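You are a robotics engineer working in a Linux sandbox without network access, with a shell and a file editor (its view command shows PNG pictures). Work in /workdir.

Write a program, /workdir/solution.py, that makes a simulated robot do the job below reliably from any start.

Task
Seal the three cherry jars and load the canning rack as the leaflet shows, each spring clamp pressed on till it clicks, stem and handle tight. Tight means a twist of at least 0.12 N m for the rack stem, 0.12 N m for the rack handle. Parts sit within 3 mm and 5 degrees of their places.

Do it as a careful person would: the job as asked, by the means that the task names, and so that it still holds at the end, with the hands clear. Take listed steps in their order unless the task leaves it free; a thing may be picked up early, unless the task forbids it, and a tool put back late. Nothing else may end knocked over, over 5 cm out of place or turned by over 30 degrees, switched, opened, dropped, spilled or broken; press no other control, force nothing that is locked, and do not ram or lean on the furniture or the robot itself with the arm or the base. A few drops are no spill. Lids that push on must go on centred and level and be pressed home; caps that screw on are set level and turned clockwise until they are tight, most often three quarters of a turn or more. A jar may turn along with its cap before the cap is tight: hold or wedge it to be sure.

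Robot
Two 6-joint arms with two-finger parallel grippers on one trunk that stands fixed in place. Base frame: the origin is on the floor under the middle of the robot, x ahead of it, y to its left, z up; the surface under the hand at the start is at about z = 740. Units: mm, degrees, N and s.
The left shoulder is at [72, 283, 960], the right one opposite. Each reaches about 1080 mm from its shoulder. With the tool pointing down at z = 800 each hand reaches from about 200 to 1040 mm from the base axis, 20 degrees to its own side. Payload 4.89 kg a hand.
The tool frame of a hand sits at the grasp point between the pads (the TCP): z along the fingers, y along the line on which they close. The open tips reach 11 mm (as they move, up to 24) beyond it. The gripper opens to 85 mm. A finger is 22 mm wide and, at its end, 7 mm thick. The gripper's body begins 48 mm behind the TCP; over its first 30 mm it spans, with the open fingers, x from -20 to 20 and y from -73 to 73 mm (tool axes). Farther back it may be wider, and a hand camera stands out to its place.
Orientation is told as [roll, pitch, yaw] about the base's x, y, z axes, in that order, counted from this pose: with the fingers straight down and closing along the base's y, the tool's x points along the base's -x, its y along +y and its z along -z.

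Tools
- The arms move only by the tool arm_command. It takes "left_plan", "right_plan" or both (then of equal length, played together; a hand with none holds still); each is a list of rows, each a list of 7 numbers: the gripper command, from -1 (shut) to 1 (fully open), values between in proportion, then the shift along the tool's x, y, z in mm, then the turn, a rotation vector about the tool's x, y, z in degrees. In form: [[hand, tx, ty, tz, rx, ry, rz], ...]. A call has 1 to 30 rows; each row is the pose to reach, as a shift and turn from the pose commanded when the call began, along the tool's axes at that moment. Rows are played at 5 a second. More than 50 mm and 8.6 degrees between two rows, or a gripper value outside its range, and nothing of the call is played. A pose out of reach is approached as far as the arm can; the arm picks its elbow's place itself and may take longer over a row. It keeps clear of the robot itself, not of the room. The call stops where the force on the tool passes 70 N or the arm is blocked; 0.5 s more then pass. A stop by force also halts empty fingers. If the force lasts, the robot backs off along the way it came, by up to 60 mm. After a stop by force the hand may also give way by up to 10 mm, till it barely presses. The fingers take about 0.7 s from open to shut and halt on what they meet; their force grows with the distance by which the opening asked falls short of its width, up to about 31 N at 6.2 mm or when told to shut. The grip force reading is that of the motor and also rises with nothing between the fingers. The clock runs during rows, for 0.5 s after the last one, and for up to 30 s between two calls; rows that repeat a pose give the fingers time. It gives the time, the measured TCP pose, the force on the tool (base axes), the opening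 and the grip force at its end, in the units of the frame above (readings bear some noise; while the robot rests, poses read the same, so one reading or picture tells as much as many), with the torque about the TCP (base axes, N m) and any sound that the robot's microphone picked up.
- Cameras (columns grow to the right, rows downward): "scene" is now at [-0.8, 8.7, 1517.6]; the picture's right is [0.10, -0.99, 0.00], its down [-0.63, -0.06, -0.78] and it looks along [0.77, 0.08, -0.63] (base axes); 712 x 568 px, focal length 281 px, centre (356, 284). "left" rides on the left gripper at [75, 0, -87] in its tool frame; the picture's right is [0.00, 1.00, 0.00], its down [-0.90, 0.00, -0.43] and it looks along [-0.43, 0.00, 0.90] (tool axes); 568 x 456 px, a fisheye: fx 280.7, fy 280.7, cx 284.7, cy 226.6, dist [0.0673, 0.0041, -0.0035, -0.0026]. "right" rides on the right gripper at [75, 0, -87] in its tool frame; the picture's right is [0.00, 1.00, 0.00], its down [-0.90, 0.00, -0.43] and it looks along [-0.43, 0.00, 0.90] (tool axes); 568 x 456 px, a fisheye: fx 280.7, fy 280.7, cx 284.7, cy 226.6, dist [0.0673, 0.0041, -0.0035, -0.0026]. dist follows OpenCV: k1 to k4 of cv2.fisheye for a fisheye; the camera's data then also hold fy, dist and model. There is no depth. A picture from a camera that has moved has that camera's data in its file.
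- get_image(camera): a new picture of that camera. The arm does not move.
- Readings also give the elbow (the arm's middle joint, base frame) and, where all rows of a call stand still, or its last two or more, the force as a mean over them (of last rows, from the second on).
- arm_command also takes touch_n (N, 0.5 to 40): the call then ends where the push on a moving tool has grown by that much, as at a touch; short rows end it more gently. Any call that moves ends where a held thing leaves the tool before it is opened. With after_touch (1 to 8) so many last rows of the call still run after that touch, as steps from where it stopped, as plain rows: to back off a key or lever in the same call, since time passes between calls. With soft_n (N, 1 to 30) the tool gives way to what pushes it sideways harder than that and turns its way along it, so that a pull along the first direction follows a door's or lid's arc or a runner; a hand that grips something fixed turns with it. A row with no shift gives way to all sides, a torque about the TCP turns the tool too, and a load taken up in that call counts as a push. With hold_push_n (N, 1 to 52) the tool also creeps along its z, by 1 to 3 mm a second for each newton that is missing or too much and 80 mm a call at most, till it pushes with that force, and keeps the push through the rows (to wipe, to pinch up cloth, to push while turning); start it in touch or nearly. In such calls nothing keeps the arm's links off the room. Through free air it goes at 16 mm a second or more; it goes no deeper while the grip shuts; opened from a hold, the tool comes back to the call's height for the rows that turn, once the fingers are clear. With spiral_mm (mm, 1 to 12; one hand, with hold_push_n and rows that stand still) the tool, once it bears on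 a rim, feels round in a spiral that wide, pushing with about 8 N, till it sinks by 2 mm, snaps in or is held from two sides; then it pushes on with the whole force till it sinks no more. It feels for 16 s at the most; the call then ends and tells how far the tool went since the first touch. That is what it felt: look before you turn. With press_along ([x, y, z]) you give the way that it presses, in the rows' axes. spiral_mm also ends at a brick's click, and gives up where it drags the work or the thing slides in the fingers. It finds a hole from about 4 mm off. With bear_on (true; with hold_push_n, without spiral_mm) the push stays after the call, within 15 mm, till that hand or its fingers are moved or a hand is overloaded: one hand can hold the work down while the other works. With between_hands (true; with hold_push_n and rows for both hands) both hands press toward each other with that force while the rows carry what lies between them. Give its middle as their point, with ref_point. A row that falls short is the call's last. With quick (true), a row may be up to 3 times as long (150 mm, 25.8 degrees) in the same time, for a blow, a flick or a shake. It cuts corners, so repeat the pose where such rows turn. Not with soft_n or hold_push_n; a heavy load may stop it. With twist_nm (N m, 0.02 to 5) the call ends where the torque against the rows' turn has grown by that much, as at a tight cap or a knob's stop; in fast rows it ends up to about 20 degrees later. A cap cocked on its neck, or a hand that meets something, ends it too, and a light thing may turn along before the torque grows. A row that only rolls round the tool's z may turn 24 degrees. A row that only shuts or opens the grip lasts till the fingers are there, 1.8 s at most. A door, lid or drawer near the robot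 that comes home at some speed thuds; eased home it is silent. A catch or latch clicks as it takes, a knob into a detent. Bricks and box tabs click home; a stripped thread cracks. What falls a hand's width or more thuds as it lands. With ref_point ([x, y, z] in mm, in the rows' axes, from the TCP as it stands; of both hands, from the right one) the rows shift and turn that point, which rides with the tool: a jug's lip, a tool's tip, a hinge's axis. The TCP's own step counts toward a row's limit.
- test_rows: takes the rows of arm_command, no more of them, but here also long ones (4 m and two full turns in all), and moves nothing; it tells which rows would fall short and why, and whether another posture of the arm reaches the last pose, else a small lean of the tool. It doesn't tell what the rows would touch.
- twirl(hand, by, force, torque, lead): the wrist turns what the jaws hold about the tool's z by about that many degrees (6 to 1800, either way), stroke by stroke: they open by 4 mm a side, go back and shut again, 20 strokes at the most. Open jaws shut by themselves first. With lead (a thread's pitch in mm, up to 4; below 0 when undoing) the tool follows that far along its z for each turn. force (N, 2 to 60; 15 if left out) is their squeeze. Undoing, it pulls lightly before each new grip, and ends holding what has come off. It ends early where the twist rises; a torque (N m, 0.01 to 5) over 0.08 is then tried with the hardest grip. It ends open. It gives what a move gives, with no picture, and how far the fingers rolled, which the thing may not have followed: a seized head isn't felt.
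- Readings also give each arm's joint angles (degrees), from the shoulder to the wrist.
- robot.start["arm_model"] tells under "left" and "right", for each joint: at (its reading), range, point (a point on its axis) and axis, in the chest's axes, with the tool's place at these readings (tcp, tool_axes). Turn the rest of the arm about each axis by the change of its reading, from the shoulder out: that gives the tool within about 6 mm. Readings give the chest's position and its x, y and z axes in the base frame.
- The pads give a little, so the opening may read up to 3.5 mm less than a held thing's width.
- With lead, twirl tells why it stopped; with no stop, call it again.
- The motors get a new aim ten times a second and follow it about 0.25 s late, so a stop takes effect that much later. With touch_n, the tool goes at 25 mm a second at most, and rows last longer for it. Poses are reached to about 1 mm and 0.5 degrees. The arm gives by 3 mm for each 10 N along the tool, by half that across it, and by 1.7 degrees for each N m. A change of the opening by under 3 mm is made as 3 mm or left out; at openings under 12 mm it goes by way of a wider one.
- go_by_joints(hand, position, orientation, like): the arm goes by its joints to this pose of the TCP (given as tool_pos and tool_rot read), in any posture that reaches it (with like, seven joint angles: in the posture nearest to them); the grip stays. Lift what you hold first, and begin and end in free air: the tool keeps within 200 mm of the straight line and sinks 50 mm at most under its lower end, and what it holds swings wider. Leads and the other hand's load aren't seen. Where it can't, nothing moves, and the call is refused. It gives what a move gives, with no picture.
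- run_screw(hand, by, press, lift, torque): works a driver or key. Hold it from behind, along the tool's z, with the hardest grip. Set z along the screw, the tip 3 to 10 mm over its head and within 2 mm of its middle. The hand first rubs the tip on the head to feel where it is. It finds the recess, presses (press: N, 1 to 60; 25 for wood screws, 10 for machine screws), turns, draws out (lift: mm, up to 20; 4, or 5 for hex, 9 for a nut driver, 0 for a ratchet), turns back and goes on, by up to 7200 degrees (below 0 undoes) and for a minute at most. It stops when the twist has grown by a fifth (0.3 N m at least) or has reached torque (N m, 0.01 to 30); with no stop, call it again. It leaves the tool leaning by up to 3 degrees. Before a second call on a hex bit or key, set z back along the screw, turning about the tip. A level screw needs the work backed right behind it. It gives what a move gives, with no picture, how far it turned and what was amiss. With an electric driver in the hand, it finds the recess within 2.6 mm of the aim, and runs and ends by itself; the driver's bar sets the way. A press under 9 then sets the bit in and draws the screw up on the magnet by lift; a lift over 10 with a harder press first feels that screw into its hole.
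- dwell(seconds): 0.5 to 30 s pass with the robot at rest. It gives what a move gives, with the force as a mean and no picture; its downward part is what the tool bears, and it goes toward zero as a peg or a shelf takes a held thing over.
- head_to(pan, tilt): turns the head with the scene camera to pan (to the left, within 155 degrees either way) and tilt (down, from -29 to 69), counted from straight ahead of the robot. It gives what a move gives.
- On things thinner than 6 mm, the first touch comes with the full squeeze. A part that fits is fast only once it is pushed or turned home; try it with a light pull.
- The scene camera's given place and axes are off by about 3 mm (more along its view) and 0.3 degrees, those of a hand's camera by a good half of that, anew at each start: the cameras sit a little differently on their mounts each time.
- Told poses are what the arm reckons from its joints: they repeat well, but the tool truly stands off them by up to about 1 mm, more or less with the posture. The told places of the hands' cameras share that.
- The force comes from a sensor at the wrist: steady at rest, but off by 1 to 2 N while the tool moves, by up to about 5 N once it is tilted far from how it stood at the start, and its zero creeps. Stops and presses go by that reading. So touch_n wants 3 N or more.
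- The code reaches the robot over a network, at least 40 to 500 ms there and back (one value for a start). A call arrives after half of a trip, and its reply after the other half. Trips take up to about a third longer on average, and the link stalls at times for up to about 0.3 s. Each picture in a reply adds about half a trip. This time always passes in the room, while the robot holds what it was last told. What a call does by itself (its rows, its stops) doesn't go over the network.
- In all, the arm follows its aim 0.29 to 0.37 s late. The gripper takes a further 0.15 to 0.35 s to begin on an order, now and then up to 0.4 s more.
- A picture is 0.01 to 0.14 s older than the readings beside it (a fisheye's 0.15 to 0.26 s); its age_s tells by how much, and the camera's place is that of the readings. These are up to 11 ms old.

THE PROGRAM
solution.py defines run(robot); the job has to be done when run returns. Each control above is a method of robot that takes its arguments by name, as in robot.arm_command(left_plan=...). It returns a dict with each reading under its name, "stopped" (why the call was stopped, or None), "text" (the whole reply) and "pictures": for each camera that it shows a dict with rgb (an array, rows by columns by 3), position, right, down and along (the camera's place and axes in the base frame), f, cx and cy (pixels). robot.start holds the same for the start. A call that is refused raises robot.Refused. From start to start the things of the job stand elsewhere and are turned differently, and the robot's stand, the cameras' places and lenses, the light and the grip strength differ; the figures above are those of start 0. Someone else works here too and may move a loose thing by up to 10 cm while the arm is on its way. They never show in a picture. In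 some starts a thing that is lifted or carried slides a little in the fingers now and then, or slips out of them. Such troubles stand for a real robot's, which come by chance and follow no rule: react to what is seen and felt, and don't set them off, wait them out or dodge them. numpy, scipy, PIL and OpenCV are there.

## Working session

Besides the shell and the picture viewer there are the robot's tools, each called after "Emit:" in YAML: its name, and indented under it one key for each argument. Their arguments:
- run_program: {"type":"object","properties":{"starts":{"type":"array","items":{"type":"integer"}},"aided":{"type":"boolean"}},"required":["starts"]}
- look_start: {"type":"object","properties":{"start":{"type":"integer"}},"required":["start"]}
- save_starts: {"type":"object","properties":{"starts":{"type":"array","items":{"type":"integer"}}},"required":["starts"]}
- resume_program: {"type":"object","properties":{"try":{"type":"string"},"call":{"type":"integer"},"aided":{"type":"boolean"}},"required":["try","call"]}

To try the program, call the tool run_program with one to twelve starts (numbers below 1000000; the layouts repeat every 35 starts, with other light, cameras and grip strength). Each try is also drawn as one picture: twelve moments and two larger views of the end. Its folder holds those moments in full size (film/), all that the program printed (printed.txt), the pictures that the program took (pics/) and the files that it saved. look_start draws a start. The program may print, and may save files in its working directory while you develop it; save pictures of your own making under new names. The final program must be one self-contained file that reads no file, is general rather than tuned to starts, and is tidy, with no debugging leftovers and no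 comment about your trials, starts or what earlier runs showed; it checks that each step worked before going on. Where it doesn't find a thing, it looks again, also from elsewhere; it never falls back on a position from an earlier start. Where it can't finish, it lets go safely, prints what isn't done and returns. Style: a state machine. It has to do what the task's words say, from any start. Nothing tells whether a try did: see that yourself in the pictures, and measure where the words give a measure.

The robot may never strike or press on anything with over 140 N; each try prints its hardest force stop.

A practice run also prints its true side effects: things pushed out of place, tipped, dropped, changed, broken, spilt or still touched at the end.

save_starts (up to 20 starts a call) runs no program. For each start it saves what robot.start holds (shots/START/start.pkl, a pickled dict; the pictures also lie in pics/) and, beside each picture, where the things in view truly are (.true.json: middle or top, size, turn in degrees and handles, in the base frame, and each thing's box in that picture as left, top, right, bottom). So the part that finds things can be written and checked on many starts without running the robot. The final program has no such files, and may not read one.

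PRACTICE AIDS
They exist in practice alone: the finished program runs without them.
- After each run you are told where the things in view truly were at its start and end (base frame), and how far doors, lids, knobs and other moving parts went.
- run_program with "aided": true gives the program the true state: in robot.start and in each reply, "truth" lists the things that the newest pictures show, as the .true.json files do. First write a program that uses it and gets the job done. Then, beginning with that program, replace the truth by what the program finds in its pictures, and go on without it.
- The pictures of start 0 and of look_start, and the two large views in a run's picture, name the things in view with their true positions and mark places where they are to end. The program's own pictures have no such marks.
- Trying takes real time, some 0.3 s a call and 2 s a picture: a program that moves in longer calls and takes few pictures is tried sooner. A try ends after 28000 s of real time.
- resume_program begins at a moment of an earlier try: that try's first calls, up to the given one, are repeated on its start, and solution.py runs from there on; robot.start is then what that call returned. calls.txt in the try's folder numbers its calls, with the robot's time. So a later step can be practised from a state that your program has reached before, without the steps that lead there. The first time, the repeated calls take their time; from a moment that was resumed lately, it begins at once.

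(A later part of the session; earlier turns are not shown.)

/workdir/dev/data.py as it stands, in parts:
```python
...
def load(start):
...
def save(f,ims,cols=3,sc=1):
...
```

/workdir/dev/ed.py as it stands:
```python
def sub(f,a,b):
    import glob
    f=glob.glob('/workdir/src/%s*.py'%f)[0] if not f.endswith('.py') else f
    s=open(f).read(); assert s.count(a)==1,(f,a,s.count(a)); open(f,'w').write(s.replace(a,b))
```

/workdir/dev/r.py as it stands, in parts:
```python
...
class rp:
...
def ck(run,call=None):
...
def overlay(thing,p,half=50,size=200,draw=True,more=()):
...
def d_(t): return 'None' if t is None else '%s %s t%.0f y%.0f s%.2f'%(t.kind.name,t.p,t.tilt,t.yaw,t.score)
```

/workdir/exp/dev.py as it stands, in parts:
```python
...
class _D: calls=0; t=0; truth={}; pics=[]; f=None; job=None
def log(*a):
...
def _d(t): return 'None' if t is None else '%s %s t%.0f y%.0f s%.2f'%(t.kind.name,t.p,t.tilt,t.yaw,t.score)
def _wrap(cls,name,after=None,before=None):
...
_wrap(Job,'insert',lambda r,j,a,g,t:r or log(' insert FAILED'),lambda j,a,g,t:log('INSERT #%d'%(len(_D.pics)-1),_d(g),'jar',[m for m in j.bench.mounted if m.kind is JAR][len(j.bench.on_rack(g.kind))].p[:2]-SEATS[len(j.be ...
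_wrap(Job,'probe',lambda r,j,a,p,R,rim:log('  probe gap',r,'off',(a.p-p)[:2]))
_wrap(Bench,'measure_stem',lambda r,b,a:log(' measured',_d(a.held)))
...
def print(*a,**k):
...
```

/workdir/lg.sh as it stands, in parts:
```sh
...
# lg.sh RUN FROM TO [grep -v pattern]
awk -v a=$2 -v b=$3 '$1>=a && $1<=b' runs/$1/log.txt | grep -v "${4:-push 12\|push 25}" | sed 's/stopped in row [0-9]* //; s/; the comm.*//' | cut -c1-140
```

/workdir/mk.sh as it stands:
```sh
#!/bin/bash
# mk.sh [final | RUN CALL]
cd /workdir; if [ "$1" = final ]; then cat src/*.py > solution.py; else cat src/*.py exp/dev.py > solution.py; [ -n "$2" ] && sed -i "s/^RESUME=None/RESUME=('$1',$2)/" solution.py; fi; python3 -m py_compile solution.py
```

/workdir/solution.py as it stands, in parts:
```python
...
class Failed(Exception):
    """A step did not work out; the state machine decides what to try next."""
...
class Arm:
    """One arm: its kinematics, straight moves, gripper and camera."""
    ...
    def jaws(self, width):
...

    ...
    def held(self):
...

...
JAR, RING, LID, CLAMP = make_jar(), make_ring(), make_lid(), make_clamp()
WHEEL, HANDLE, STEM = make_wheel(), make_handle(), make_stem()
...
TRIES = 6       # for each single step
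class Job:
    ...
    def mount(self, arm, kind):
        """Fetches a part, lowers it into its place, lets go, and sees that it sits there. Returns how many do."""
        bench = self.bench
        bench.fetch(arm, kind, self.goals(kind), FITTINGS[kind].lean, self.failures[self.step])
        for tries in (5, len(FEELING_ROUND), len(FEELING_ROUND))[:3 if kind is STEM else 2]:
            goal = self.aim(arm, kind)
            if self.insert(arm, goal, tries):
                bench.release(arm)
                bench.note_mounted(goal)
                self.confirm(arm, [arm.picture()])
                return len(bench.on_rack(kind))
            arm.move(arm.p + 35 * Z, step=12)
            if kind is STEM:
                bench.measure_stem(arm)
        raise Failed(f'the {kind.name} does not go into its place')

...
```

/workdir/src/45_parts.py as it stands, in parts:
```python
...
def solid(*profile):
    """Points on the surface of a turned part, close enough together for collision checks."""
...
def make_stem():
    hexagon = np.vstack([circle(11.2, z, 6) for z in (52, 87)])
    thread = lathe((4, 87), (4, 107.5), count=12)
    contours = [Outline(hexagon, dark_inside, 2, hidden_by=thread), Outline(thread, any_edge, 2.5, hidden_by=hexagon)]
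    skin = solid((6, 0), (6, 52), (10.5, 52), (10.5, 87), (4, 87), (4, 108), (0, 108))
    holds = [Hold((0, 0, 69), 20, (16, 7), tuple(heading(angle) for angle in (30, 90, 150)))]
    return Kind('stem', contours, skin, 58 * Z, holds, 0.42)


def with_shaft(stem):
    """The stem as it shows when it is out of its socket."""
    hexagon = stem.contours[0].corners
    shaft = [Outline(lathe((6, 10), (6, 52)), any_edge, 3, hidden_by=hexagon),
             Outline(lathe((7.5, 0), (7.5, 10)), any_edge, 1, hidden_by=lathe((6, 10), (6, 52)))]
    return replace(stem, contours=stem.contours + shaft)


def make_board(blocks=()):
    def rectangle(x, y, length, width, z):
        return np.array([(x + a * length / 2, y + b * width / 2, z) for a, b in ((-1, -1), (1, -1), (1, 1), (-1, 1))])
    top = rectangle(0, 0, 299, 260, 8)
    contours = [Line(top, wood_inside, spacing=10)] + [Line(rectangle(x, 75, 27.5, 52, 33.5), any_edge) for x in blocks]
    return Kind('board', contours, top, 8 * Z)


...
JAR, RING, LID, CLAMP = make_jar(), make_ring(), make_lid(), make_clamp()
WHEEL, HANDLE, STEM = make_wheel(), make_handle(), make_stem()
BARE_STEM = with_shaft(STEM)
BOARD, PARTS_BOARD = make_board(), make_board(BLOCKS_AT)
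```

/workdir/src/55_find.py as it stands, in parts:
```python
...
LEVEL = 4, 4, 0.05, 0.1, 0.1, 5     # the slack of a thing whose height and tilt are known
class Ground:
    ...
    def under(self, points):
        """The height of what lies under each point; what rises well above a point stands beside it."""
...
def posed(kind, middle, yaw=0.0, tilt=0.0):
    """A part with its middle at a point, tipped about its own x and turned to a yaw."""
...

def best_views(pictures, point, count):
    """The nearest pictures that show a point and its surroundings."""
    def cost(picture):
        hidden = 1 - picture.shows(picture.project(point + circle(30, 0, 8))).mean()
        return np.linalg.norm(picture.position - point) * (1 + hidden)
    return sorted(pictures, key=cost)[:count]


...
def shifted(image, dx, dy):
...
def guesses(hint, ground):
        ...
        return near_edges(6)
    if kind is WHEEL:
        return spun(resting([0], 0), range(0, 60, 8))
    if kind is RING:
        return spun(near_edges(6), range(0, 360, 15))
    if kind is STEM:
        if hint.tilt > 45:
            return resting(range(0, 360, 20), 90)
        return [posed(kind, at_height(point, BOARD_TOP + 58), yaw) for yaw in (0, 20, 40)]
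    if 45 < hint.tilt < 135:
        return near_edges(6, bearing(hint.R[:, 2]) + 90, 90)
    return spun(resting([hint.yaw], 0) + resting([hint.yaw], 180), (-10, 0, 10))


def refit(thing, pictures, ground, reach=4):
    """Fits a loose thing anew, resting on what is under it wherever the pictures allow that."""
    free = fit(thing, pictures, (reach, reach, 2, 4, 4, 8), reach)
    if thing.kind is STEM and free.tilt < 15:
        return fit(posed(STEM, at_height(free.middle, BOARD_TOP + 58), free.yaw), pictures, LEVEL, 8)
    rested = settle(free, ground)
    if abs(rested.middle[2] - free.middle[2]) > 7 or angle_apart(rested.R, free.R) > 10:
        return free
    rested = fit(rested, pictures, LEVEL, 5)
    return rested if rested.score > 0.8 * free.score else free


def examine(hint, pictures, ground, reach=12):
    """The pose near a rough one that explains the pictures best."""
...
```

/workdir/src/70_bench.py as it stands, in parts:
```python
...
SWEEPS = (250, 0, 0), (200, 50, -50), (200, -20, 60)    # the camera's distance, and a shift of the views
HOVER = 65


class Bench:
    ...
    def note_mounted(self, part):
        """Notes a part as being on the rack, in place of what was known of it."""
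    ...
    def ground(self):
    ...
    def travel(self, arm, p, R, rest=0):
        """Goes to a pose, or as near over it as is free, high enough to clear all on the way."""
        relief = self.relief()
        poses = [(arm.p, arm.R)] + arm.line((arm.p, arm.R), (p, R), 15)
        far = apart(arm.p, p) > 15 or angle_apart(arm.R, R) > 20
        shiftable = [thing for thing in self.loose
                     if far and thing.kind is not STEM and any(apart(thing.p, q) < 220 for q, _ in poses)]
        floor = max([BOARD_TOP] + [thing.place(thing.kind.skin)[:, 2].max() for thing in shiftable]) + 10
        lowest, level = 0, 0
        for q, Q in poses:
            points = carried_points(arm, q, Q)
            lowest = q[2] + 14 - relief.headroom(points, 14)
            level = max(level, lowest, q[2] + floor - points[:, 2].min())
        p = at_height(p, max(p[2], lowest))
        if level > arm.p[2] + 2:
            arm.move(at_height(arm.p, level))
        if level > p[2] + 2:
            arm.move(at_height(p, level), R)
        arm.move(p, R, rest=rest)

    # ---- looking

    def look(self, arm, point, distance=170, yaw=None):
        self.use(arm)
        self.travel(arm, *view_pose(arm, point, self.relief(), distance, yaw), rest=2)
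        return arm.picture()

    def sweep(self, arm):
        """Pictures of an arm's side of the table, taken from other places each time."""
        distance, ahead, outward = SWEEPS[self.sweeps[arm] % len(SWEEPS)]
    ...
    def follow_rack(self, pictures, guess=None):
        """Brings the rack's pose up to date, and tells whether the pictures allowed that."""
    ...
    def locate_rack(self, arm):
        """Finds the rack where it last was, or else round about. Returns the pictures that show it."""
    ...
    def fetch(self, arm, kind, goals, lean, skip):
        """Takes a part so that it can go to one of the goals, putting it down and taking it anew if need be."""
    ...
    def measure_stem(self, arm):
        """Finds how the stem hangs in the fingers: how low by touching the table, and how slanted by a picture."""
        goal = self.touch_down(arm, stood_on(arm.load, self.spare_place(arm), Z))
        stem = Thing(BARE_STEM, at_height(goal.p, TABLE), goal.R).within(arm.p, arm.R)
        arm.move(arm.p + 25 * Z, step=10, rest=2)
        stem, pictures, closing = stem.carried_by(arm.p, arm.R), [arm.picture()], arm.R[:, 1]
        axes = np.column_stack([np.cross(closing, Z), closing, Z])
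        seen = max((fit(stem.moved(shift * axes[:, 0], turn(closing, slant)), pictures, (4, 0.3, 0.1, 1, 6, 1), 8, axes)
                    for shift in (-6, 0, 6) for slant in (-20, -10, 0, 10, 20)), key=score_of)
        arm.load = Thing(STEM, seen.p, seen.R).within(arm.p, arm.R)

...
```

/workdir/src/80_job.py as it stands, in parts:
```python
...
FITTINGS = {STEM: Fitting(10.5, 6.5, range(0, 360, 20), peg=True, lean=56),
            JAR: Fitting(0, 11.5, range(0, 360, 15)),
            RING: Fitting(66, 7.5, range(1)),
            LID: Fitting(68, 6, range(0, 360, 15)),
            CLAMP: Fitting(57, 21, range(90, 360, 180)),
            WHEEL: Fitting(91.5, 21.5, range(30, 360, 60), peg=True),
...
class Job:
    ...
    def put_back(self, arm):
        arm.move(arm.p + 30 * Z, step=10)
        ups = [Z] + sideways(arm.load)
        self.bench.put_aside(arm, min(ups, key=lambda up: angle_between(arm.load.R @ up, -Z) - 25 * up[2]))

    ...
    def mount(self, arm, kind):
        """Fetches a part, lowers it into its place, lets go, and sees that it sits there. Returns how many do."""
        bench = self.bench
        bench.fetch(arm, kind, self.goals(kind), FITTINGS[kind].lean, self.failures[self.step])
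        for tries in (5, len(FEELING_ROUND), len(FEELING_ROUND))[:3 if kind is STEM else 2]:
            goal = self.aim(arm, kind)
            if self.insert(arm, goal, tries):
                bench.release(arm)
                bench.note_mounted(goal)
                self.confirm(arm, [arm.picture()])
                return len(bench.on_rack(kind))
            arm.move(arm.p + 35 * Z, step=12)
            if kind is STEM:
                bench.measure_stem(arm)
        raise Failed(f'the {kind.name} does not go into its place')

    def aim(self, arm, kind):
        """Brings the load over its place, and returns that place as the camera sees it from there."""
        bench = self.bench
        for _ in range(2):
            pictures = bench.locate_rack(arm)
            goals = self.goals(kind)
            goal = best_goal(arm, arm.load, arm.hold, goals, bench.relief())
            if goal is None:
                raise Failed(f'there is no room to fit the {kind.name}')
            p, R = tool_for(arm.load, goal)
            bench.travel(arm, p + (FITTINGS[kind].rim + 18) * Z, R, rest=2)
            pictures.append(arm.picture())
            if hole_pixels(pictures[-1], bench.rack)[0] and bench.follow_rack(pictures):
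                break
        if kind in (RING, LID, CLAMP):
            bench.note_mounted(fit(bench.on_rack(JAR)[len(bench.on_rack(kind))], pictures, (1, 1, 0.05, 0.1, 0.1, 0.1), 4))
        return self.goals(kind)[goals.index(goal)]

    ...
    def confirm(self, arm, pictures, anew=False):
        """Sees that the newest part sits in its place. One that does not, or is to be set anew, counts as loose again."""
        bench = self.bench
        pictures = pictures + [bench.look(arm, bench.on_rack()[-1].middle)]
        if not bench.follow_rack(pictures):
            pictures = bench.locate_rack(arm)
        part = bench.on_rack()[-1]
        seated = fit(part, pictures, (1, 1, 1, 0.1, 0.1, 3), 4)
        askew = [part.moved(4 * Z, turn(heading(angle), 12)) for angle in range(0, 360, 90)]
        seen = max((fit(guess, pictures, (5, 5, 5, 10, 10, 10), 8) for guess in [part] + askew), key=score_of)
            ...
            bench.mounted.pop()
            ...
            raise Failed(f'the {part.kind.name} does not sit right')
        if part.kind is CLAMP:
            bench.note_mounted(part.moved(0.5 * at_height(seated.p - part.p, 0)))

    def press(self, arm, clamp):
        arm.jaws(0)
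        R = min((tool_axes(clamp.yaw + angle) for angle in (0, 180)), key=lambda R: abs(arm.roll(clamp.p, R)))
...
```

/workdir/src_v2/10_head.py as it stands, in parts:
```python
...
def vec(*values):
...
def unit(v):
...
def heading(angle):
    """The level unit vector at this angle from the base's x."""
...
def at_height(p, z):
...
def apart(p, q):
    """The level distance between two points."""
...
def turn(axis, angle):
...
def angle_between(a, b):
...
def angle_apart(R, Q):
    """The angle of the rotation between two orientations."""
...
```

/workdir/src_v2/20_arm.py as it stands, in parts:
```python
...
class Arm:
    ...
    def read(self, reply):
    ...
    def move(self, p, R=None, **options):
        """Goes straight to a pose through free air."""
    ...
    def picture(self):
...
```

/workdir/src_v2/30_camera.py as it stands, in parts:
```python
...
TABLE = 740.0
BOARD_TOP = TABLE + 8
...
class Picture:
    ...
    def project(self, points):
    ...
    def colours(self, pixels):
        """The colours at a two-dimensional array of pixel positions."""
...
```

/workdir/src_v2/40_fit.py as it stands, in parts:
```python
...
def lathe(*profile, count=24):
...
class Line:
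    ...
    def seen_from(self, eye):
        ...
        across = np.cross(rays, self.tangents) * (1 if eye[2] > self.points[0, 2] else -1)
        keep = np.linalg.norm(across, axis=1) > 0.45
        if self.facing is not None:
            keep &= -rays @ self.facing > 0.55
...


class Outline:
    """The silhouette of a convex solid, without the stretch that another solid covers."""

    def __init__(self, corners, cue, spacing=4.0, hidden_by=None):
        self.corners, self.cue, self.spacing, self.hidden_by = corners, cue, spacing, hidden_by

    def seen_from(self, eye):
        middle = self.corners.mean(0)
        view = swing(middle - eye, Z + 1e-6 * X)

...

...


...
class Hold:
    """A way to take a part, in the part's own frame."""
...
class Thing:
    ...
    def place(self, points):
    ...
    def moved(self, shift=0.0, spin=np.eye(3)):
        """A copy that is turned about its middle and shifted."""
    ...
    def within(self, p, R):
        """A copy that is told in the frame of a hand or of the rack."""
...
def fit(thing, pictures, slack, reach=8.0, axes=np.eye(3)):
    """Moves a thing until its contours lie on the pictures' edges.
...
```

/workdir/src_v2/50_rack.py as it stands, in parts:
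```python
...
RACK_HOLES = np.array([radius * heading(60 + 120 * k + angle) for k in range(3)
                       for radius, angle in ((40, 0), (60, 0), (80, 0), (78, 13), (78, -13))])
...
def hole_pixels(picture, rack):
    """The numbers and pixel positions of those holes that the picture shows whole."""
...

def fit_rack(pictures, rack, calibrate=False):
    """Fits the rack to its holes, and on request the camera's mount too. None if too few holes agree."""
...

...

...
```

```bash
cd /workdir && for s in 83 84 85 86 87 88; do echo "--- $s"; awk '/== STEM t/{f=1} /== JARS/{f=0} f' runs/027_start$s/log.txt | grep -v 'push \|probe\|touch\|stock' | sed 's/stopped in row [0-9]* //; s/; the comm.*//' | cut -c1-130 | head -34; done
```

```text
--- 83
  92 == STEM t 165
  94  seen #35 stem [ 925.5 -111.7  748. ] t0 y1 s0.54
  97  seen #36 stem [ 925.8 -111.4  748. ] t0 y1 s0.59
  97 GRASP stem hold 0 lean 6 cost 11 roll -169
 102  grasped op 20.0 err [ 0.1  0.1 29.9]
 108 DROP stem [582.9 108.1 804.3] t2 y-10 s0.00 rack [604.7 108.4 747. ]
 109 PRINT While setting the stem on the rack: dropped stem. op 20.0 [584.9 107.9 882.2]
 110 == STEM t 194
 146 on rack #48-54 stem stem [581.4 106.2 748. ] t0 y49 s0.73
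 148  seen #55 stem [581.  106.5 748. ] t0 y49 s0.60
 151  seen #56 stem [580.9 106.6 748. ] t0 y-12 s0.71
 151 GRASP stem hold 0 lean 0 cost 8 roll 46
 156  grasped op 20.0 err [-0.5 -0.4 29.7]
 163 INSERT #58 stem [604.7 108.2 757.5] t0 y-17 s0.00 jar 
 167  release stem [604.  109.1 757.8] t0 y-17 s0.00 lean 0 F [-0.4  0.4  0.3]
 175  confirm #60 stem seated 0.76 [-0.3  0.  -0. ] free 0.76 [-0.3  0.2  0.3] t0 dyaw 0 rack [604.8 108.1] 123
 175 == STEM_TIGHT t 305
 211   STOP (right hand): the torque grew by the amount asked
 228   STOP (right hand): the torque grew by the amount asked
 229  release [605.6 107.7 833.8] lean 0 F [-6.  -5.8 29.4]
--- 84
  92 == STEM t 171
  94  seen #35 stem [ 925.8 -159.1  748. ] t0 y-0 s0.48
  97  seen #36 stem [ 926.  -159.2  748. ] t0 y-0 s0.58
  97 GRASP stem hold 0 lean 6 cost 11 roll -110
 104  grasped op 19.9 err [ 0.1  0.3 30.3]
 111 DROP stem [589.1  86.4 798.5] t3 y1 s0.00 rack [604.5  61.7 747. ]
 112 PRINT While setting the stem on the rack: dropped stem. op 19.9 [590.8  83.4 876.4]
 113 == STEM t 204
 136  seen #48 stem [590.4 102.5 781. ] t110 y-138 s0.47
 139  seen #49 stem [588.8 103.  784.5] t113 y-139 s0.52
 139 GRASP stem hold 0 lean 6 cost 61 roll 102
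 144  grasped op 19.9 err [ 0.1 -0.1 30. ]
 149  release stem [ 558.4 -292.   751.7] t90 y170 s0.00 lean 18 F [ 0.9 -0.4  0.1]
 155  seen #50 stem [ 564.7 -291.5  750.4] t90 y170 s0.65
 158  seen #51 stem [ 565.  -291.4  750.4] t90 y170 s0.61
 158 GRASP stem hold 0 lean 35 cost 84 roll 125
 163  grasped op 22.8 err [ 0.2 -0.2 30.3]
 178 INSERT #55 stem [604.4  61.8 757.5] t0 y142 s0.00 jar 
 181  release stem [603.8  60.9 759.1] t0 y142 s0.00 lean 55 F [ 1.3 -4.1 -1.9]
 188  confirm #57 stem seated 0.28 [ 0.6 -0.5 -0.1] free 0.31 [-0.5 -5.4  4.6] t16 dyaw 8 rack [604.3  62.5] -118
 188 PRINT While setting the stem on the rack: the stem is not in its place. op 22.8 [597.3  10.9 896.3]
 189 == STEM t 337
 224 on rack #68-74 stem None
 259 on rack #85-91 stem None
 259 PRINT While setting the stem on the rack: no stem is to be found. op 22.8 [753.1 133.1 878.2]
 260 PRINT Not done: setting the stem on the rack, screwing the stem tight, seating the jars, laying the rings on, putting the lid
 262 END t 465 pics 92 cpu 107
--- 85
  92 == STEM t 184
  94  seen #35 stem [874.  -59.8 748. ] t0 y-1 s0.50
  97  seen #36 stem [873.8 -60.1 748. ] t0 y-1 s0.67
  97 GRASP stem hold 0 lean 0 cost 8 roll -104
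 102  grasped op 20.0 err [-0.2 -0.4 30.2]
 108 DROP stem [544.5 171.5 804.5] t0 y0 s0.00 rack [551.8 158.7 747. ]
 109 PRINT While setting the stem on the rack: dropped stem. op 20.0 [545.  170.9 881.9]
 110 == STEM t 218
 149 on rack #48-54 stem stem [545.3 168.1 751.5] t27 y8 s0.80
 151  seen #55 stem [546.1 168.3 751.9] t27 y8 s0.61
 154  seen #56 stem [546.2 168.3 752. ] t27 y7 s0.75
 154 GRASP stem hold 0 lean 0 cost 8 roll 98
 163  grasped op 20.0 err [ 0.2  0.1 29.9]
 170 INSERT #58 stem [551.4 159.1 757.5] t0 y1 s0.00 jar 
 183  release stem [552.  159.  756.9] t0 y1 s0.00 lean 27 F [-0.6 -1.   1.6]
 191  confirm #60 stem seated 0.40 [-0.1  0.3  0.3] free 0.38 [-0.6  0.2  2.8] t1 dyaw 4 rack [551.1 158.9] 121
 191 == STEM_TIGHT t 357
 223   STOP (right hand): the torque grew by the amount asked
 232  release [551.7 159.  821.7] lean 0 F [-6.7 -4.5 29. ]
--- 86
 102 == STEM t 178
 105  seen #35 stem [ 924.1 -211.5  748. ] t0 y0 s0.48
 108  seen #36 stem [ 924.  -211.6  748. ] t0 y1 s0.65
 108 GRASP stem hold 0 lean 0 cost 8 roll -116
 113  grasped op 20.0 err [-0.6  0.3 30.2]
 118 DROP stem [587.6  32.8 799.7] t0 y1 s0.00 rack [604.6   8.5 747. ]
 119 PRINT While setting the stem on the rack: dropped stem. op 20.0 [587.3  33.1 876. ]
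 120 == STEM t 209
 143  seen #48 stem [537.7 160.8 730.7] t65 y14 s0.39
 146  seen #49 stem [533.4 166.4 745.8] t75 y18 s0.38
 146 GRASP stem hold 0 lean 20 cost 34 roll 93
 151  grasped op 20.0 err [-0.2  0.1 30.6]
 159 INSERT #51 stem [604.8   8.7 757.5] t0 y21 s0.00 jar 
 171  insert FAILED
 178 PRINT While setting the stem on the rack: the stem does not meet the table where it should. op 20.0 [ 562.4 -278.8  804.1]
 185 PRINT While setting the stem on the rack: the stem does not meet the table where it should. op 20.0 [ 917.  -204.6  811.6]
 188   HEARD : thud
 188 == STEM t 321
 211  seen #62 stem [ 940.2 -242.   752.9] t81 y-140 s0.51
 214  seen #63 stem [ 939.4 -242.1  753.4] t79 y-140 s0.52
 214 GRASP stem hold 0 lean 28 cost 71 roll 54
 225  grasped op 22.0 err [ 0.1 -0.4 29.9]
 233 INSERT #65 stem [604.7   8.6 757.5] t0 y-179 s0.00 jar 
 246  insert FAILED
 253 PRINT While setting the stem on the rack: the stem does not meet the table where it should. op 22.0 [ 564.9 -296.   804.1]
 260 PRINT While setting the stem on the rack: the stem does not meet the table where it should. op 22.0 [ 923.6 -221.6  812.4]
 262   HEARD : thud
 263 PRINT Not done: setting the stem on the rack, screwing the stem tight, seating the jars, laying the rings on, putting the lid
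 265 END t 451 pics 66 cpu 71
--- 87
  93 == STEM t 164
  95  seen #35 stem [876.2 -62.7 748. ] t0 y0 s0.53
  98  seen #36 stem [876.2 -62.7 748. ] t0 y-0 s0.69
  98 GRASP stem hold 0 lean 0 cost 8 roll -105
 109  grasped op 19.9 err [ 0.1 -0.3 29.5]
 114 DROP stem [538.2 181.9 799.9] t1 y-0 s0.00 rack [553.9 157.2 747. ]
 115 PRINT While setting the stem on the rack: dropped stem. op 19.9 [538.6 180.1 877.4]
 116 == STEM t 197
 156  seen #55 stem [472.7 313.6 745.8] t80 y33 s0.52
 159  seen #56 stem [473.7 314.3 745.8] t80 y32 s0.50
 159 GRASP stem hold 0 lean 28 cost 30 roll 104
 164  grasped op 19.9 err [-0.3  0.2 30. ]
 170 INSERT #58 stem [553.5 157.1 757.5] t0 y79 s0.00 jar 
 183  insert FAILED
 190 PRINT While setting the stem on the rack: the stem does not meet the table where it should. op 19.9 [ 512.8 -129.5  804.4]
 196 PRINT While setting the stem on the rack: the stem does not meet the table where it should. op 19.9 [867.1 -54.2 811.2]
 199   HEARD : thud
 199 == STEM t 329
 222  seen #69 stem [897.1 -91.8 770.7] t96 y-144 s0.53
 222 PRINT While setting the stem on the rack: there is no room to take the stem. op 19.9 [902.6 -64.4 866.5]
 223 PRINT Not done: setting the stem on the rack, screwing the stem tight, seating the jars, laying the rings on, putting the lid
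 225 END t 378 pics 70 cpu 77
--- 88
  94 == STEM t 177
  96  seen #35 stem [ 917.3 -159.9  748. ] t0 y-0 s0.44
  99  seen #36 stem [ 917.4 -159.7  748. ] t0 y-2 s0.65
  99 GRASP stem hold 0 lean 0 cost 8 roll -110
 104  grasped op 20.1 err [ 0.1  0.  29.4]
 110 DROP stem [591.3  59.3 804.4] t0 y-0 s0.00 rack [595.2  51.1 747. ]
 111 PRINT While setting the stem on the rack: dropped stem. op 20.1 [591.2  58.8 881. ]
 112 == STEM t 209
 147 on rack #48-54 stem stem [570.7  53.  762.9] t84 y-158 s0.65
 149  seen #55 stem [570.6  52.9 762.6] t84 y-152 s0.61
 152  seen #56 stem [570.8  52.7 762.6] t84 y-152 s0.63
 152 GRASP stem hold 0 lean 28 cost 89 roll 114
 158  grasped op 22.9 err [-0.6 -0.4 30.2]
 174 INSERT #60 stem [595.4  51.1 757.5] t0 y-140 s0.00 jar 
 202  insert FAILED
 210  measured stem [ 557.6 -233.4  764.8] t2 y-180 s0.00
 226 INSERT #65 stem [595.2  51.2 757.5] t0 y-160 s0.00 jar 
 229  release stem [594.8  51.4 756.7] t0 y-160 s0.00 lean 57 F [1.7 0.4 1.1]
 236  confirm #67 stem seated 0.35 [-0.   0.3  0.1] free 0.55 [-0.4  0.2 -0.7] t0 dyaw -19 rack [595.2  51.3] 120
 236 == STEM_TIGHT t 416
 277   STOP (right hand): the torque grew by the amount asked
 294   STOP (right hand): the torque grew by the amount asked
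 295  release [595.8  51.3 833. ] lean 0 F [-4.2 -5.  29.2]
```

```bash
cd /workdir/dev && cat > t20.py <<'E'
exec(open('r.py').read())
ims=[]
for run,ns in (('027_start86',(48,49,62,63)),('027_start87',(55,56,69)),('027_start84',(50,51,57)),('027_start88',(55,)),('026_start72',(47,))):
    R=rp(run)
    for n in ns:
        P=R[n]; T=[t for t in P.truth if 'stem' in t['name']]
        print(run,n,[(t['name'],t['centre'],t['tilt'],t['yaw']) for t in T][:1])
        t=posed(STEM,vec(*T[0]['centre']))
        ims.append(overlay(t,P,80,300,False))
save('/workdir/v/a.png',ims,4)
E
python3 t20.py
```

```text
027_start86 48 [('rack stem', [569.0, 92.0, 764.0], 113, 74.0)]
027_start86 49 [('rack stem', [569.0, 92.0, 764.0], 113, 74.0)]
027_start86 62 [('rack stem', [888.0, -177.0, 760.0], 79, -149.0)]
027_start86 63 [('rack stem', [888.0, -177.0, 760.0], 79, -149.0)]
027_start87 55 [('rack stem', [510.0, 241.0, 764.0], 113, -178.0)]
027_start87 56 [('rack stem', [510.0, 241.0, 764.0], 113, -178.0)]
027_start87 69 [('rack stem', [849.0, -20.0, 760.0], 78, -137.0)]
027_start84 50 [('rack stem', [573.0, -239.0, 750.0], 90, -99.0)]
027_start84 51 [('rack stem', [573.0, -239.0, 750.0], 90, -99.0)]
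027_start84 57 [('rack stem', [604.0, 61.0, 811.0], 0, -98.0)]
027_start88 55 [('rack stem', [547.0, 102.0, 769.0], 86, -149.0)]
026_start72 47 [('rack stem', [941.0, -144.0, 750.0], 90, -6.0)]
```

View /workdir/v/a.png

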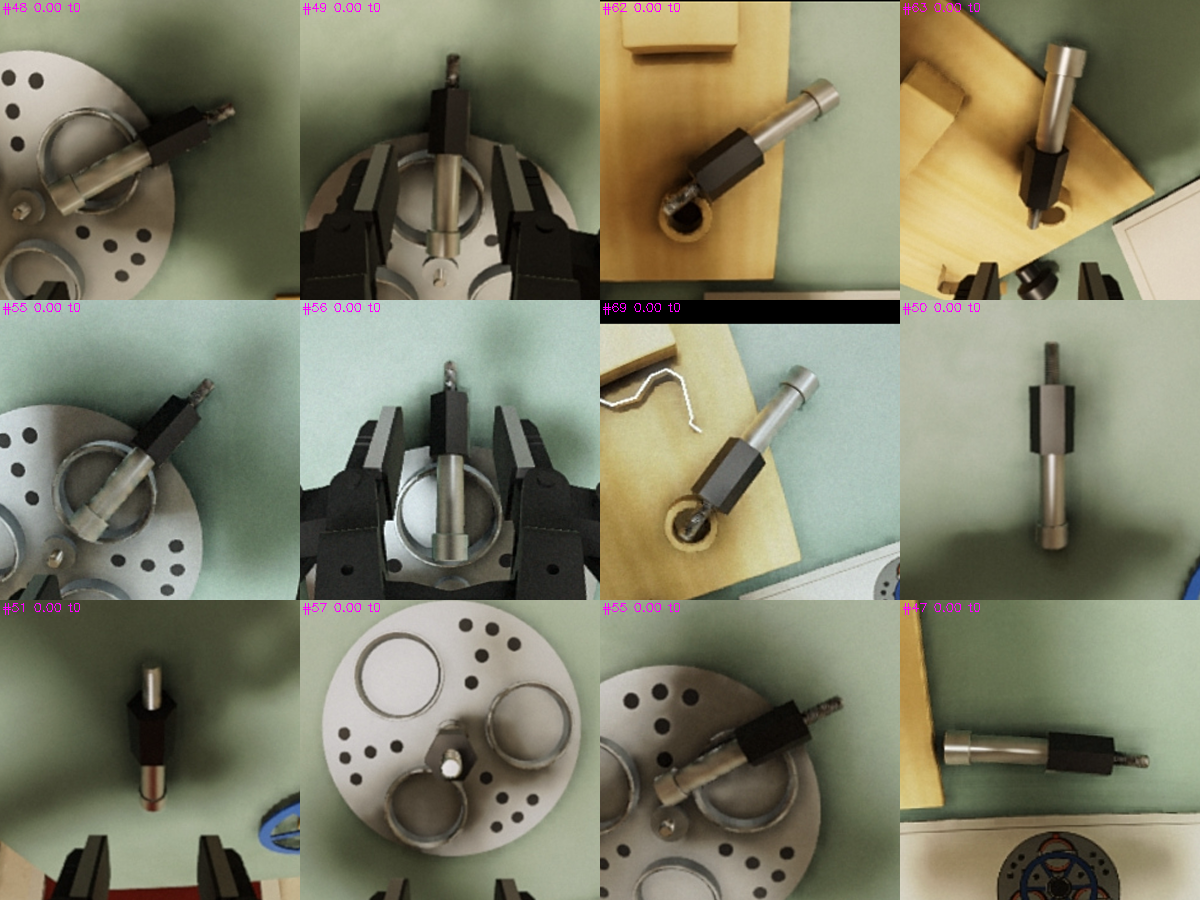

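```bash
cd /workdir && rm -rf src_v3 && cp -r src src_v3
cd dev && cat > t21.py <<'E'
exec(open('r.py').read())
for run,n in (('027_start84',50),('026_start72',47),('027_start86',62)):
    P=rp(run)[n]; T=[t for t in P.truth if 'stem' in t['name']][0]
    t=max((fit(posed(BARE_STEM,vec(*T['centre']),y,T['tilt']).moved(0),[P],(8,8,.3,1,1,15),12) for y in range(0,360,20)),key=score_of)
    print(d_(t),T['centre'],t.place(54*Z))
    eye=(P.position-t.p)@t.R; side=unit(np.cross(Z,eye))
    for z in (2,5,8,11,14,20,30,45,60,75,92,100):
        s=np.arange(-16,16.01,.25); c=P.colours(P.project(t.place(z*Z+s[:,None]*side))[None])[0]
        g=np.linalg.norm(c[4:]-c[:-4],axis=1); ss=s[2:-2]
        pk=[(float(ss[i]),int(g[i])) for i in range(1,len(g)-1) if g[i]>g[i-1] and g[i]>=g[i+1] and g[i]>14 and abs(ss[i])>3]
        print(z,pk)
E
python3 t21.py
```

```text
stem [ 565.1 -291.5  750.5] t90 y170 s0.60 [573.0, -239.0, 750.0] [ 574.  -238.3  750. ]
2 [(-10.0, 16), (-8.25, 17), (-5.5, 32), (-5.0, 32), (6.75, 37), (7.5, 39), (8.25, 45)]
5 [(-9.75, 19), (-8.25, 15), (-5.5, 27), (-4.75, 27), (6.75, 38), (8.25, 32), (9.0, 35)]
8 [(-9.5, 23), (-8.0, 17), (-5.5, 36), (6.0, 25), (7.5, 39), (8.0, 42), (8.75, 36)]
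11 [(-8.25, 22), (-6.25, 24), (-4.0, 23), (-3.25, 22), (4.5, 25), (6.25, 16), (8.75, 46)]
14 [(-8.25, 21), (-4.0, 28), (6.75, 52), (7.25, 52)]
20 [(-7.5, 23), (-4.0, 31), (6.5, 61)]
30 [(-6.75, 50), (-4.0, 31), (-3.25, 29), (5.0, 17), (6.5, 41)]
45 [(-6.5, 61), (-4.5, 37), (4.75, 15), (6.75, 17)]
60 [(-11.5, 170), (-6.25, 114), (6.75, 102), (11.25, 114)]
75 [(-11.25, 147), (-6.0, 126), (6.5, 100), (11.75, 75)]
92 [(-8.0, 15), (-3.5, 125), (3.75, 30), (7.25, 14)]
100 [(-3.5, 107), (3.5, 63)]
stem [ 937.5 -197.3  750. ] t90 y175 s0.48 [941.0, -144.0, 750.0] [ 942.3 -143.5  750. ]
2 [(-10.5, 15), (-6.5, 16), (3.75, 27), (4.25, 26), (7.75, 90), (9.5, 16)]
5 [(-9.75, 34), (-6.5, 15), (6.25, 16), (7.75, 79)]
8 [(-14.0, 16), (-10.75, 22), (-9.75, 55), (-6.5, 17), (3.5, 31), (6.25, 16), (7.5, 80), (9.25, 15)]
11 [(-14.0, 14), (-9.75, 30), (-7.25, 29), (-4.75, 17), (8.0, 62), (9.25, 18)]
14 [(-12.0, 14), (-8.0, 32), (-5.25, 15), (-4.0, 25), (3.5, 31), (6.75, 41)]
20 [(-7.5, 50), (-5.5, 21), (-4.0, 19), (3.25, 25), (6.25, 57)]
30 [(-12.5, 14), (-12.0, 15), (-9.0, 14), (-7.5, 41), (-4.5, 19), (-3.75, 17), (5.0, 26), (6.25, 56)]
45 [(-14.5, 18), (-14.0, 18), (-11.25, 16), (-10.0, 23), (-8.75, 16), (-7.25, 66), (-4.5, 26), (4.25, 22), (6.75, 46), (8.0, 15)]
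60 [(-11.0, 66), (9.75, 40)]
75 [(-14.75, 19), (-14.25, 18), (-10.5, 91), (9.5, 82)]
92 [(-7.25, 15), (4.0, 90)]
100 [(-6.5, 20), (-3.75, 27), (-3.25, 27), (4.0, 73)]
stem [ 856.8 -133.7  749.4] t79 y35 s0.47 [888.0, -177.0, 760.0] [ 886.9 -177.5  759.3]
2 [(-7.75, 34), (10.0, 42)]
5 [(-7.75, 36), (-6.25, 15), (10.25, 36)]
8 [(-8.0, 37), (-6.5, 15), (-4.0, 34), (3.75, 26)]
11 [(-7.5, 71), (-4.75, 54), (5.75, 18), (6.75, 48), (8.5, 63)]
14 [(-7.5, 60), (-6.0, 55), (6.25, 16), (7.75, 56), (9.5, 42)]
20 [(5.5, 25), (7.75, 43), (13.25, 49)]
30 [(-4.75, 14), (6.0, 32), (14.5, 14)]
45 [(-6.75, 28), (-5.25, 18), (6.5, 28), (7.75, 16), (10.5, 14)]
60 [(-11.0, 131), (-6.75, 29), (5.75, 57), (11.75, 87), (14.5, 15)]
75 [(-11.5, 99), (-6.75, 23), (5.75, 43), (11.75, 35)]
92 [(-12.5, 27), (-9.0, 20), (-7.75, 23), (-5.0, 24), (-3.75, 28), (3.25, 55), (8.0, 17)]
100 [(-3.75, 62), (3.5, 44)]
```

```bash
cd /workdir/dev && cat > e1.py <<'E'
from ed import sub
# stem: shaft shows in side views
sub('40','''    """The silhouette of a convex solid, without the stretch that another solid covers."""

    def __init__(self, corners, cue, spacing=4.0, hidden_by=None):
        self.corners, self.cue, self.spacing, self.hidden_by = corners, cue, spacing, hidden_by
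''','''    """The silhouette of a convex solid, without the stretch that another solid covers.

    It counts only where the line of sight makes at least the angle `aslant` with the part's axis.
    """

    def __init__(self, corners, cue, spacing=4.0, hidden_by=None, aslant=0):
        self.corners, self.cue, self.spacing, self.hidden_by, self.aslant = corners, cue, spacing, hidden_by, aslant
''')
sub('40','''        keep = np.linalg.norm(across, axis=1) > 0.45
        if self.hidden_by''','''        keep = (np.linalg.norm(across, axis=1) > 0.45) & (angle_between(eye - middle, Z) >= self.aslant)
        if self.hidden_by''')
sub('45','''    thread = lathe((4, 87), (4, 107.5), count=12)
    contours = [Outline(hexagon, dark_inside, 2, hidden_by=thread), Outline(thread, any_edge, 2.5, hidden_by=hexagon)]
    skin = solid((6, 0), (6, 52), (10.5, 52), (10.5, 87), (4, 87), (4, 108), (0, 108))
    holds = [Hold((0, 0, 69), 20, (16, 7), tuple(heading(angle) for angle in (30, 90, 150)))]
''','''    thread, shaft = lathe((4, 87), (4, 107.5), count=12), lathe((7, 12), (7, 52))
    contours = [Outline(hexagon, dark_inside, 2, hidden_by=thread), Outline(thread, any_edge, 2.5, hidden_by=hexagon),
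                Outline(shaft, any_edge, 2.5, hidden_by=hexagon, aslant=40),
                Outline(lathe((8.7, 0), (8.7, 12)), any_edge, 1.5, hidden_by=shaft, aslant=40)]
    skin = solid((8.7, 0), (8.7, 12), (7, 12), (7, 52), (10.5, 52), (10.5, 87), (4, 87), (4, 108), (0, 108))
    holds = [Hold((0, 0, 69), 20, (16, 7), tuple(heading(angle) for angle in (30, 90, 150))),
             Hold((0, 0, 40), 14, (5, 2), lean=20, mounts=False)]
''')
s=open('/workdir/src/45_parts.py').read()
a=s.index('def with_shaft'); b=s.index('def make_board')
s=(s[:a]+s[b:]).replace('BARE_STEM = with_shaft(STEM)\n','')
open('/workdir/src/45_parts.py','w').write(s)
sub('70','Thing(BARE_STEM, at_height','Thing(STEM, at_height')
sub('70','''        arm.load = Thing(STEM, seen.p, seen.R).within(arm.p, arm.R)''','''        arm.load = seen.within(arm.p, arm.R)''')
sub('55','''        return [posed(kind, at_height(point, BOARD_TOP + 58), yaw) for yaw in (0, 20, 40)]''','''        return [stood(kind, point, yaw, ground) for yaw in (0, 20, 40)]''')
sub('55','''        return fit(posed(STEM, at_height(free.middle, BOARD_TOP + 58), free.yaw), pictures, LEVEL, 8)''','''        return fit(stood(STEM, free.middle, free.yaw, ground), pictures, LEVEL, 8)''')
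sub('55','''def best_views(''','''def stood(kind, point, yaw, ground):
    """A part that stands upright on the ground under a point."""
    return Thing(kind, at_height(point, ground.under(at_height(point, TABLE)[None])[0]), turn(Z, yaw))


def best_views(''')
# carry
sub('70','''        far = apart(arm.p, p) > 15 or angle_apart(arm.R, R) > 20
''','''        far = not arm.load and (apart(arm.p, p) > 15 or angle_apart(arm.R, R) > 20)
''')
sub('70','''        """Goes to a pose, or as near over it as is free, high enough to clear all on the way."""''','''        """Goes to a pose, or as near over it as is free, high enough to clear all on the way.

        A load stays as low as it can; an empty hand also allows for things having been shifted.
        """''')
sub('70','''    # ---- looking
''','''    def come_to_rack(self, arm, p, R):
        """Carries the load to the rack's side and up to a pose's height. Tells whether the rack is still in its place."""
        if apart(arm.p, self.rack.p) < BESIDE_RACK - 40:
            return True
        beside = self.rack.p + BESIDE_RACK * unit(at_height(arm.p - self.rack.p, 0))
        self.travel(arm, at_height(beside, arm.p[2]), R)
        arm.move(at_height(beside, max(p[2], arm.p[2])), rest=2)
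        return shows_rack(arm.picture(), self.rack)

    # ---- looking
''')
sub('70','HOVER = 65\n','HOVER, BESIDE_RACK = 65, 180\n')
sub('50','''def fit_rack(''','''def shows_rack(picture, rack):
    """Whether a picture shows holes right where the rack is thought to have them."""
    numbers, pixels = hole_pixels(picture, rack)
    return (np.linalg.norm(pixels - picture.project(rack.place(RACK_HOLES[numbers])), axis=1) < 3).any()


def fit_rack(''')
sub('80','''        bench.fetch(arm, kind, self.goals(kind), FITTINGS[kind].lean, self.failures[self.step])
''','''        pictures = bench.locate_rack(arm)
        bench.fetch(arm, kind, self.goals(kind), FITTINGS[kind].lean, self.failures[self.step])
''')
sub('80','goal = self.aim(arm, kind)','goal = self.aim(arm, kind, pictures)')
sub('80','''    def aim(self, arm, kind):
        """Brings the load over its place, and returns that place as the camera sees it from there."""
        bench = self.bench
        for _ in range(2):
            pictures = bench.locate_rack(arm)
            goals = self.goals(kind)
''','''    def aim(self, arm, kind, pictures):
        """Brings the load over its place, and returns that place as the camera sees it from there and in the pictures."""
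        bench = self.bench
        for again in (False, True):
            if again:
                pictures = bench.locate_rack(arm)
            goals = self.goals(kind)
''')
sub('80','''            bench.travel(arm, p + (FITTINGS[kind].rim + 18) * Z, R, rest=2)
            pictures.append(arm.picture())
            if hole_pixels(pictures[-1], bench.rack)[0] and bench.follow_rack(pictures):
                break
''','''            p = p + (FITTINGS[kind].rim + 18) * Z
            if again or bench.come_to_rack(arm, p, R):
                bench.travel(arm, p, R, rest=2)
                pictures = pictures + [arm.picture()]
                if shows_rack(pictures[-1], bench.rack) and bench.follow_rack(pictures):
                    break
''')
sub('80','''        seated = fit(part, pictures, (1, 1, 1, 0.1, 0.1, 3), 4)
''','''        spun = [part.moved(0, turn(Z, angle)) for angle in ((0, 20, 40) if part.kind is STEM else (0,))]
        seated = max((fit(guess, pictures, (1, 1, 1, 0.1, 0.1, 3), 4) for guess in spun), key=score_of)
''')
sub('80','''        if part.kind is CLAMP:
            bench.note_mounted(part.moved(0.5 * at_height(seated.p - part.p, 0)))
''','''        if part.kind is CLAMP:
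            bench.note_mounted(part.moved(0.5 * at_height(seated.p - part.p, 0)))
        elif part.kind is STEM:
            bench.note_mounted(Thing(STEM, part.p, seated.R))
''')
sub('80','- 25 * up[2]','- 15 * up[2]')
E
python3 e1.py && cat > t22.py <<'E'
exec(open('r.py').read())
ims=[]
for run,ns in (('027_start86',(48,49)),('027_start86',(62,63)),('027_start87',(55,56)),('027_start87',(69,)),('027_start84',(48,49)),('027_start84',(50,51)),('027_start88',(55,56)),('027_start85',(55,56)),('027_start83',(55,56)),('026_start72',(47,)),('027_start83',(35,36)),('027_start84',(35,36)),('027_start88',(35,36)),('027_start88',(35,))):
    R=rp(run); P=[R[n] for n in ns]; b=ck(run,P[0].call); g=b.ground()
    T=[t for t in P[0].truth if 'stem' in t['name']][0]
    best=max((examine(posed(STEM,vec(*T['centre'])+vec(5,-4,0),0,tl),P[:1],g) for tl in (0,90)),key=score_of)
    t=max(refit(best,P,g,8),examine(best,P,g),key=score_of)
    print(run,ns,T['centre'],T['tilt'],'|',best.place(54*Z),'t%.0f %.2f'%(best.tilt,best.score),'|',t.place(54*Z),'t%.0f %.2f'%(t.tilt,t.score))
    ims.append(overlay(t,P[-1],80,300))
save('/workdir/v/a.png',ims[:12],4)
E
python3 t22.py
```

```text
027_start86 (48, 49) [569.0, 92.0, 764.0] 113 | [567.9  91.5 767.2] t116 0.57 | [568.   91.4 767.1] t116 0.54
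027_start86 (62, 63) [888.0, -177.0, 760.0] 79 | [ 888.1 -179.5  758.5] t90 0.48 | [ 886.6 -177.8  759.8] t80 0.60
027_start87 (55, 56) [510.0, 241.0, 764.0] 113 | [510.7 238.6 766.5] t115 0.50 | [510.9 238.9 763.5] t114 0.57
027_start87 (69,) [849.0, -20.0, 760.0] 78 | [849.6 -22.  758.1] t79 0.60 | [849.6 -22.1 758. ] t79 0.62
027_start84 (48, 49) [557.0, 141.0, 764.0] 112 | [556.  143.7 768.3] t98 0.55 | [558.3 141.9 762.5] t110 0.50
027_start84 (50, 51) [573.0, -239.0, 750.0] 90 | [ 573.9 -238.   750.4] t90 0.65 | [ 574.  -237.9  750.4] t90 0.62
027_start88 (55, 56) [547.0, 102.0, 769.0] 86 | [550.   91.1 767.2] t85 0.46 | [545.5 100.  768.1] t87 0.64
027_start85 (55, 56) [534.0, 189.0, 800.0] 27 | [537.7 177.7 769.1] t97 0.31 | [538.6 173.3 768.5] t90 0.24
027_start83 (55, 56) [581.0, 108.0, 801.0] 0 | [581.1 106.5 801. ] t0 0.58 | [581.3 106.5 801. ] t0 0.70
026_start72 (47,) [941.0, -144.0, 750.0] 90 | [ 941.9 -143.3  750.4] t90 0.62 | [ 941.8 -143.3  750.5] t90 0.68
027_start83 (35, 36) [925.0, -110.0, 802.0] 0 | [ 925.5 -111.6  802. ] t0 0.53 | [ 925.8 -111.3  802. ] t0 0.59
027_start84 (35, 36) [925.0, -160.0, 802.0] 0 | [ 925.8 -159.1  802. ] t0 0.48 | [ 926.  -159.2  802. ] t0 0.58
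027_start88 (35, 36) [918.0, -159.0, 802.0] 0 | [ 917.3 -159.9  802. ] t0 0.44 | [ 917.4 -159.7  802. ] t0 0.65
027_start88 (35,) [918.0, -159.0, 802.0] 0 | [ 917.3 -159.9  802. ] t0 0.44 | [ 917.3 -159.9  802. ] t0 0.44
```

```bash
cd /workdir/dev && cat > e2.py <<'E'
from ed import sub
sub('80','''        """Brings the load over its place, and returns that place as the camera sees it from there and in the pictures."""
        bench = self.bench
        for again in (False, True):''','''        """Brings the load over its place, and returns that place as seen from there and in earlier pictures of the rack."""
        bench = self.bench
        for again in (not pictures, True):''')
sub('80','''            arm.move(arm.p + 35 * Z, step=12)
            if kind is STEM:''','''            arm.move(arm.p + 35 * Z, step=12)
            pictures = []
            if kind is STEM:''')
sub('/workdir/exp/dev.py','''_wrap(Job,'probe',''','''_wrap(Bench,'come_to_rack',lambda r,b,a,p,R:r or log(' doorstep NOT seen #%d'%(len(_D.pics)-1)))
_wrap(Bench,'locate_rack',None,lambda b,a:a.load and log(' locate with load'))
_wrap(Job,'probe',''')
E
python3 e2.py && cat > ../exp/x_drop.py <<'E'

# practice only: lets go of parts at a random moment of their carry, to exercise the recovery
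import builtins as _bi
_rng=np.random.default_rng(int(abs(_tm.time()*1e6))%2**31); TRIES=4
_todo={k:set(_rng.choice(n,m,replace=False).tolist()) for k,n,m,pr in ((STEM,1,1,.7),(JAR,3,1,.9),(RING,3,1,.2),(LID,3,1,1),(CLAMP,4,2,1),(WHEEL,1,1,.9),(HANDLE,1,1,.9)) if _rng.random()<pr}
_n=Counter(); _cd=None
def _armed(r,b,a,g):
    global _cd
    k=g.load.kind; _cd=int(_rng.integers(0,38)) if _n[k] in _todo.get(k,()) else None; _n[k]+=1
_wrap(Bench,'grasp',_armed)
def _less(r,a):
    global _cd
    if _cd is not None: _cd=max(0,_cd-4)
_wrap(Arm,'picture',_less)
_play0=Arm.play
def _play1(a,poses,**o):
    global _cd
    if not a.load or a.width>0: _cd=None
    if _cd is None: return _play0(a,poses,**o)
    if _cd>=len(poses): _cd=max(0,_cd-len(poses)-3); return _play0(a,poses,**o)
    k,_cd=_cd,None; w=min(85,a.opening+7); poses=poses[:k+5]
    rows=[[-1. if i<k else w/42.5-1,*map(float,s),*map(float,r)] for i,(s,r) in enumerate(poses)]
    a.read(a.robot.arm_command(**{f'{a.side}_plan':rows},**o)); log('DROP',_d(a.held),'r %.0f'%apart(a.held.middle,_D.job.bench.rack.p),'rack',_D.job.bench.rack.p[:2])
    name=a.load.kind.name; a.jaws(w); raise Failed('dropped '+name)
Arm.play=_play1
def print(*a,**k):
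    if 'file' in k or 'Not done' in a[0]: _bi.print(*a,**k)
    if 'file' not in k: log('PRINT',*a,'op',getattr(_D,'op',0),*[x.p for x in [_D.job.bench.active] if x])
E
cd /workdir && ./mk.sh && cat exp/x_drop.py >> solution.py && python3 -m py_compile solution.py
```

```text
(no output)
```

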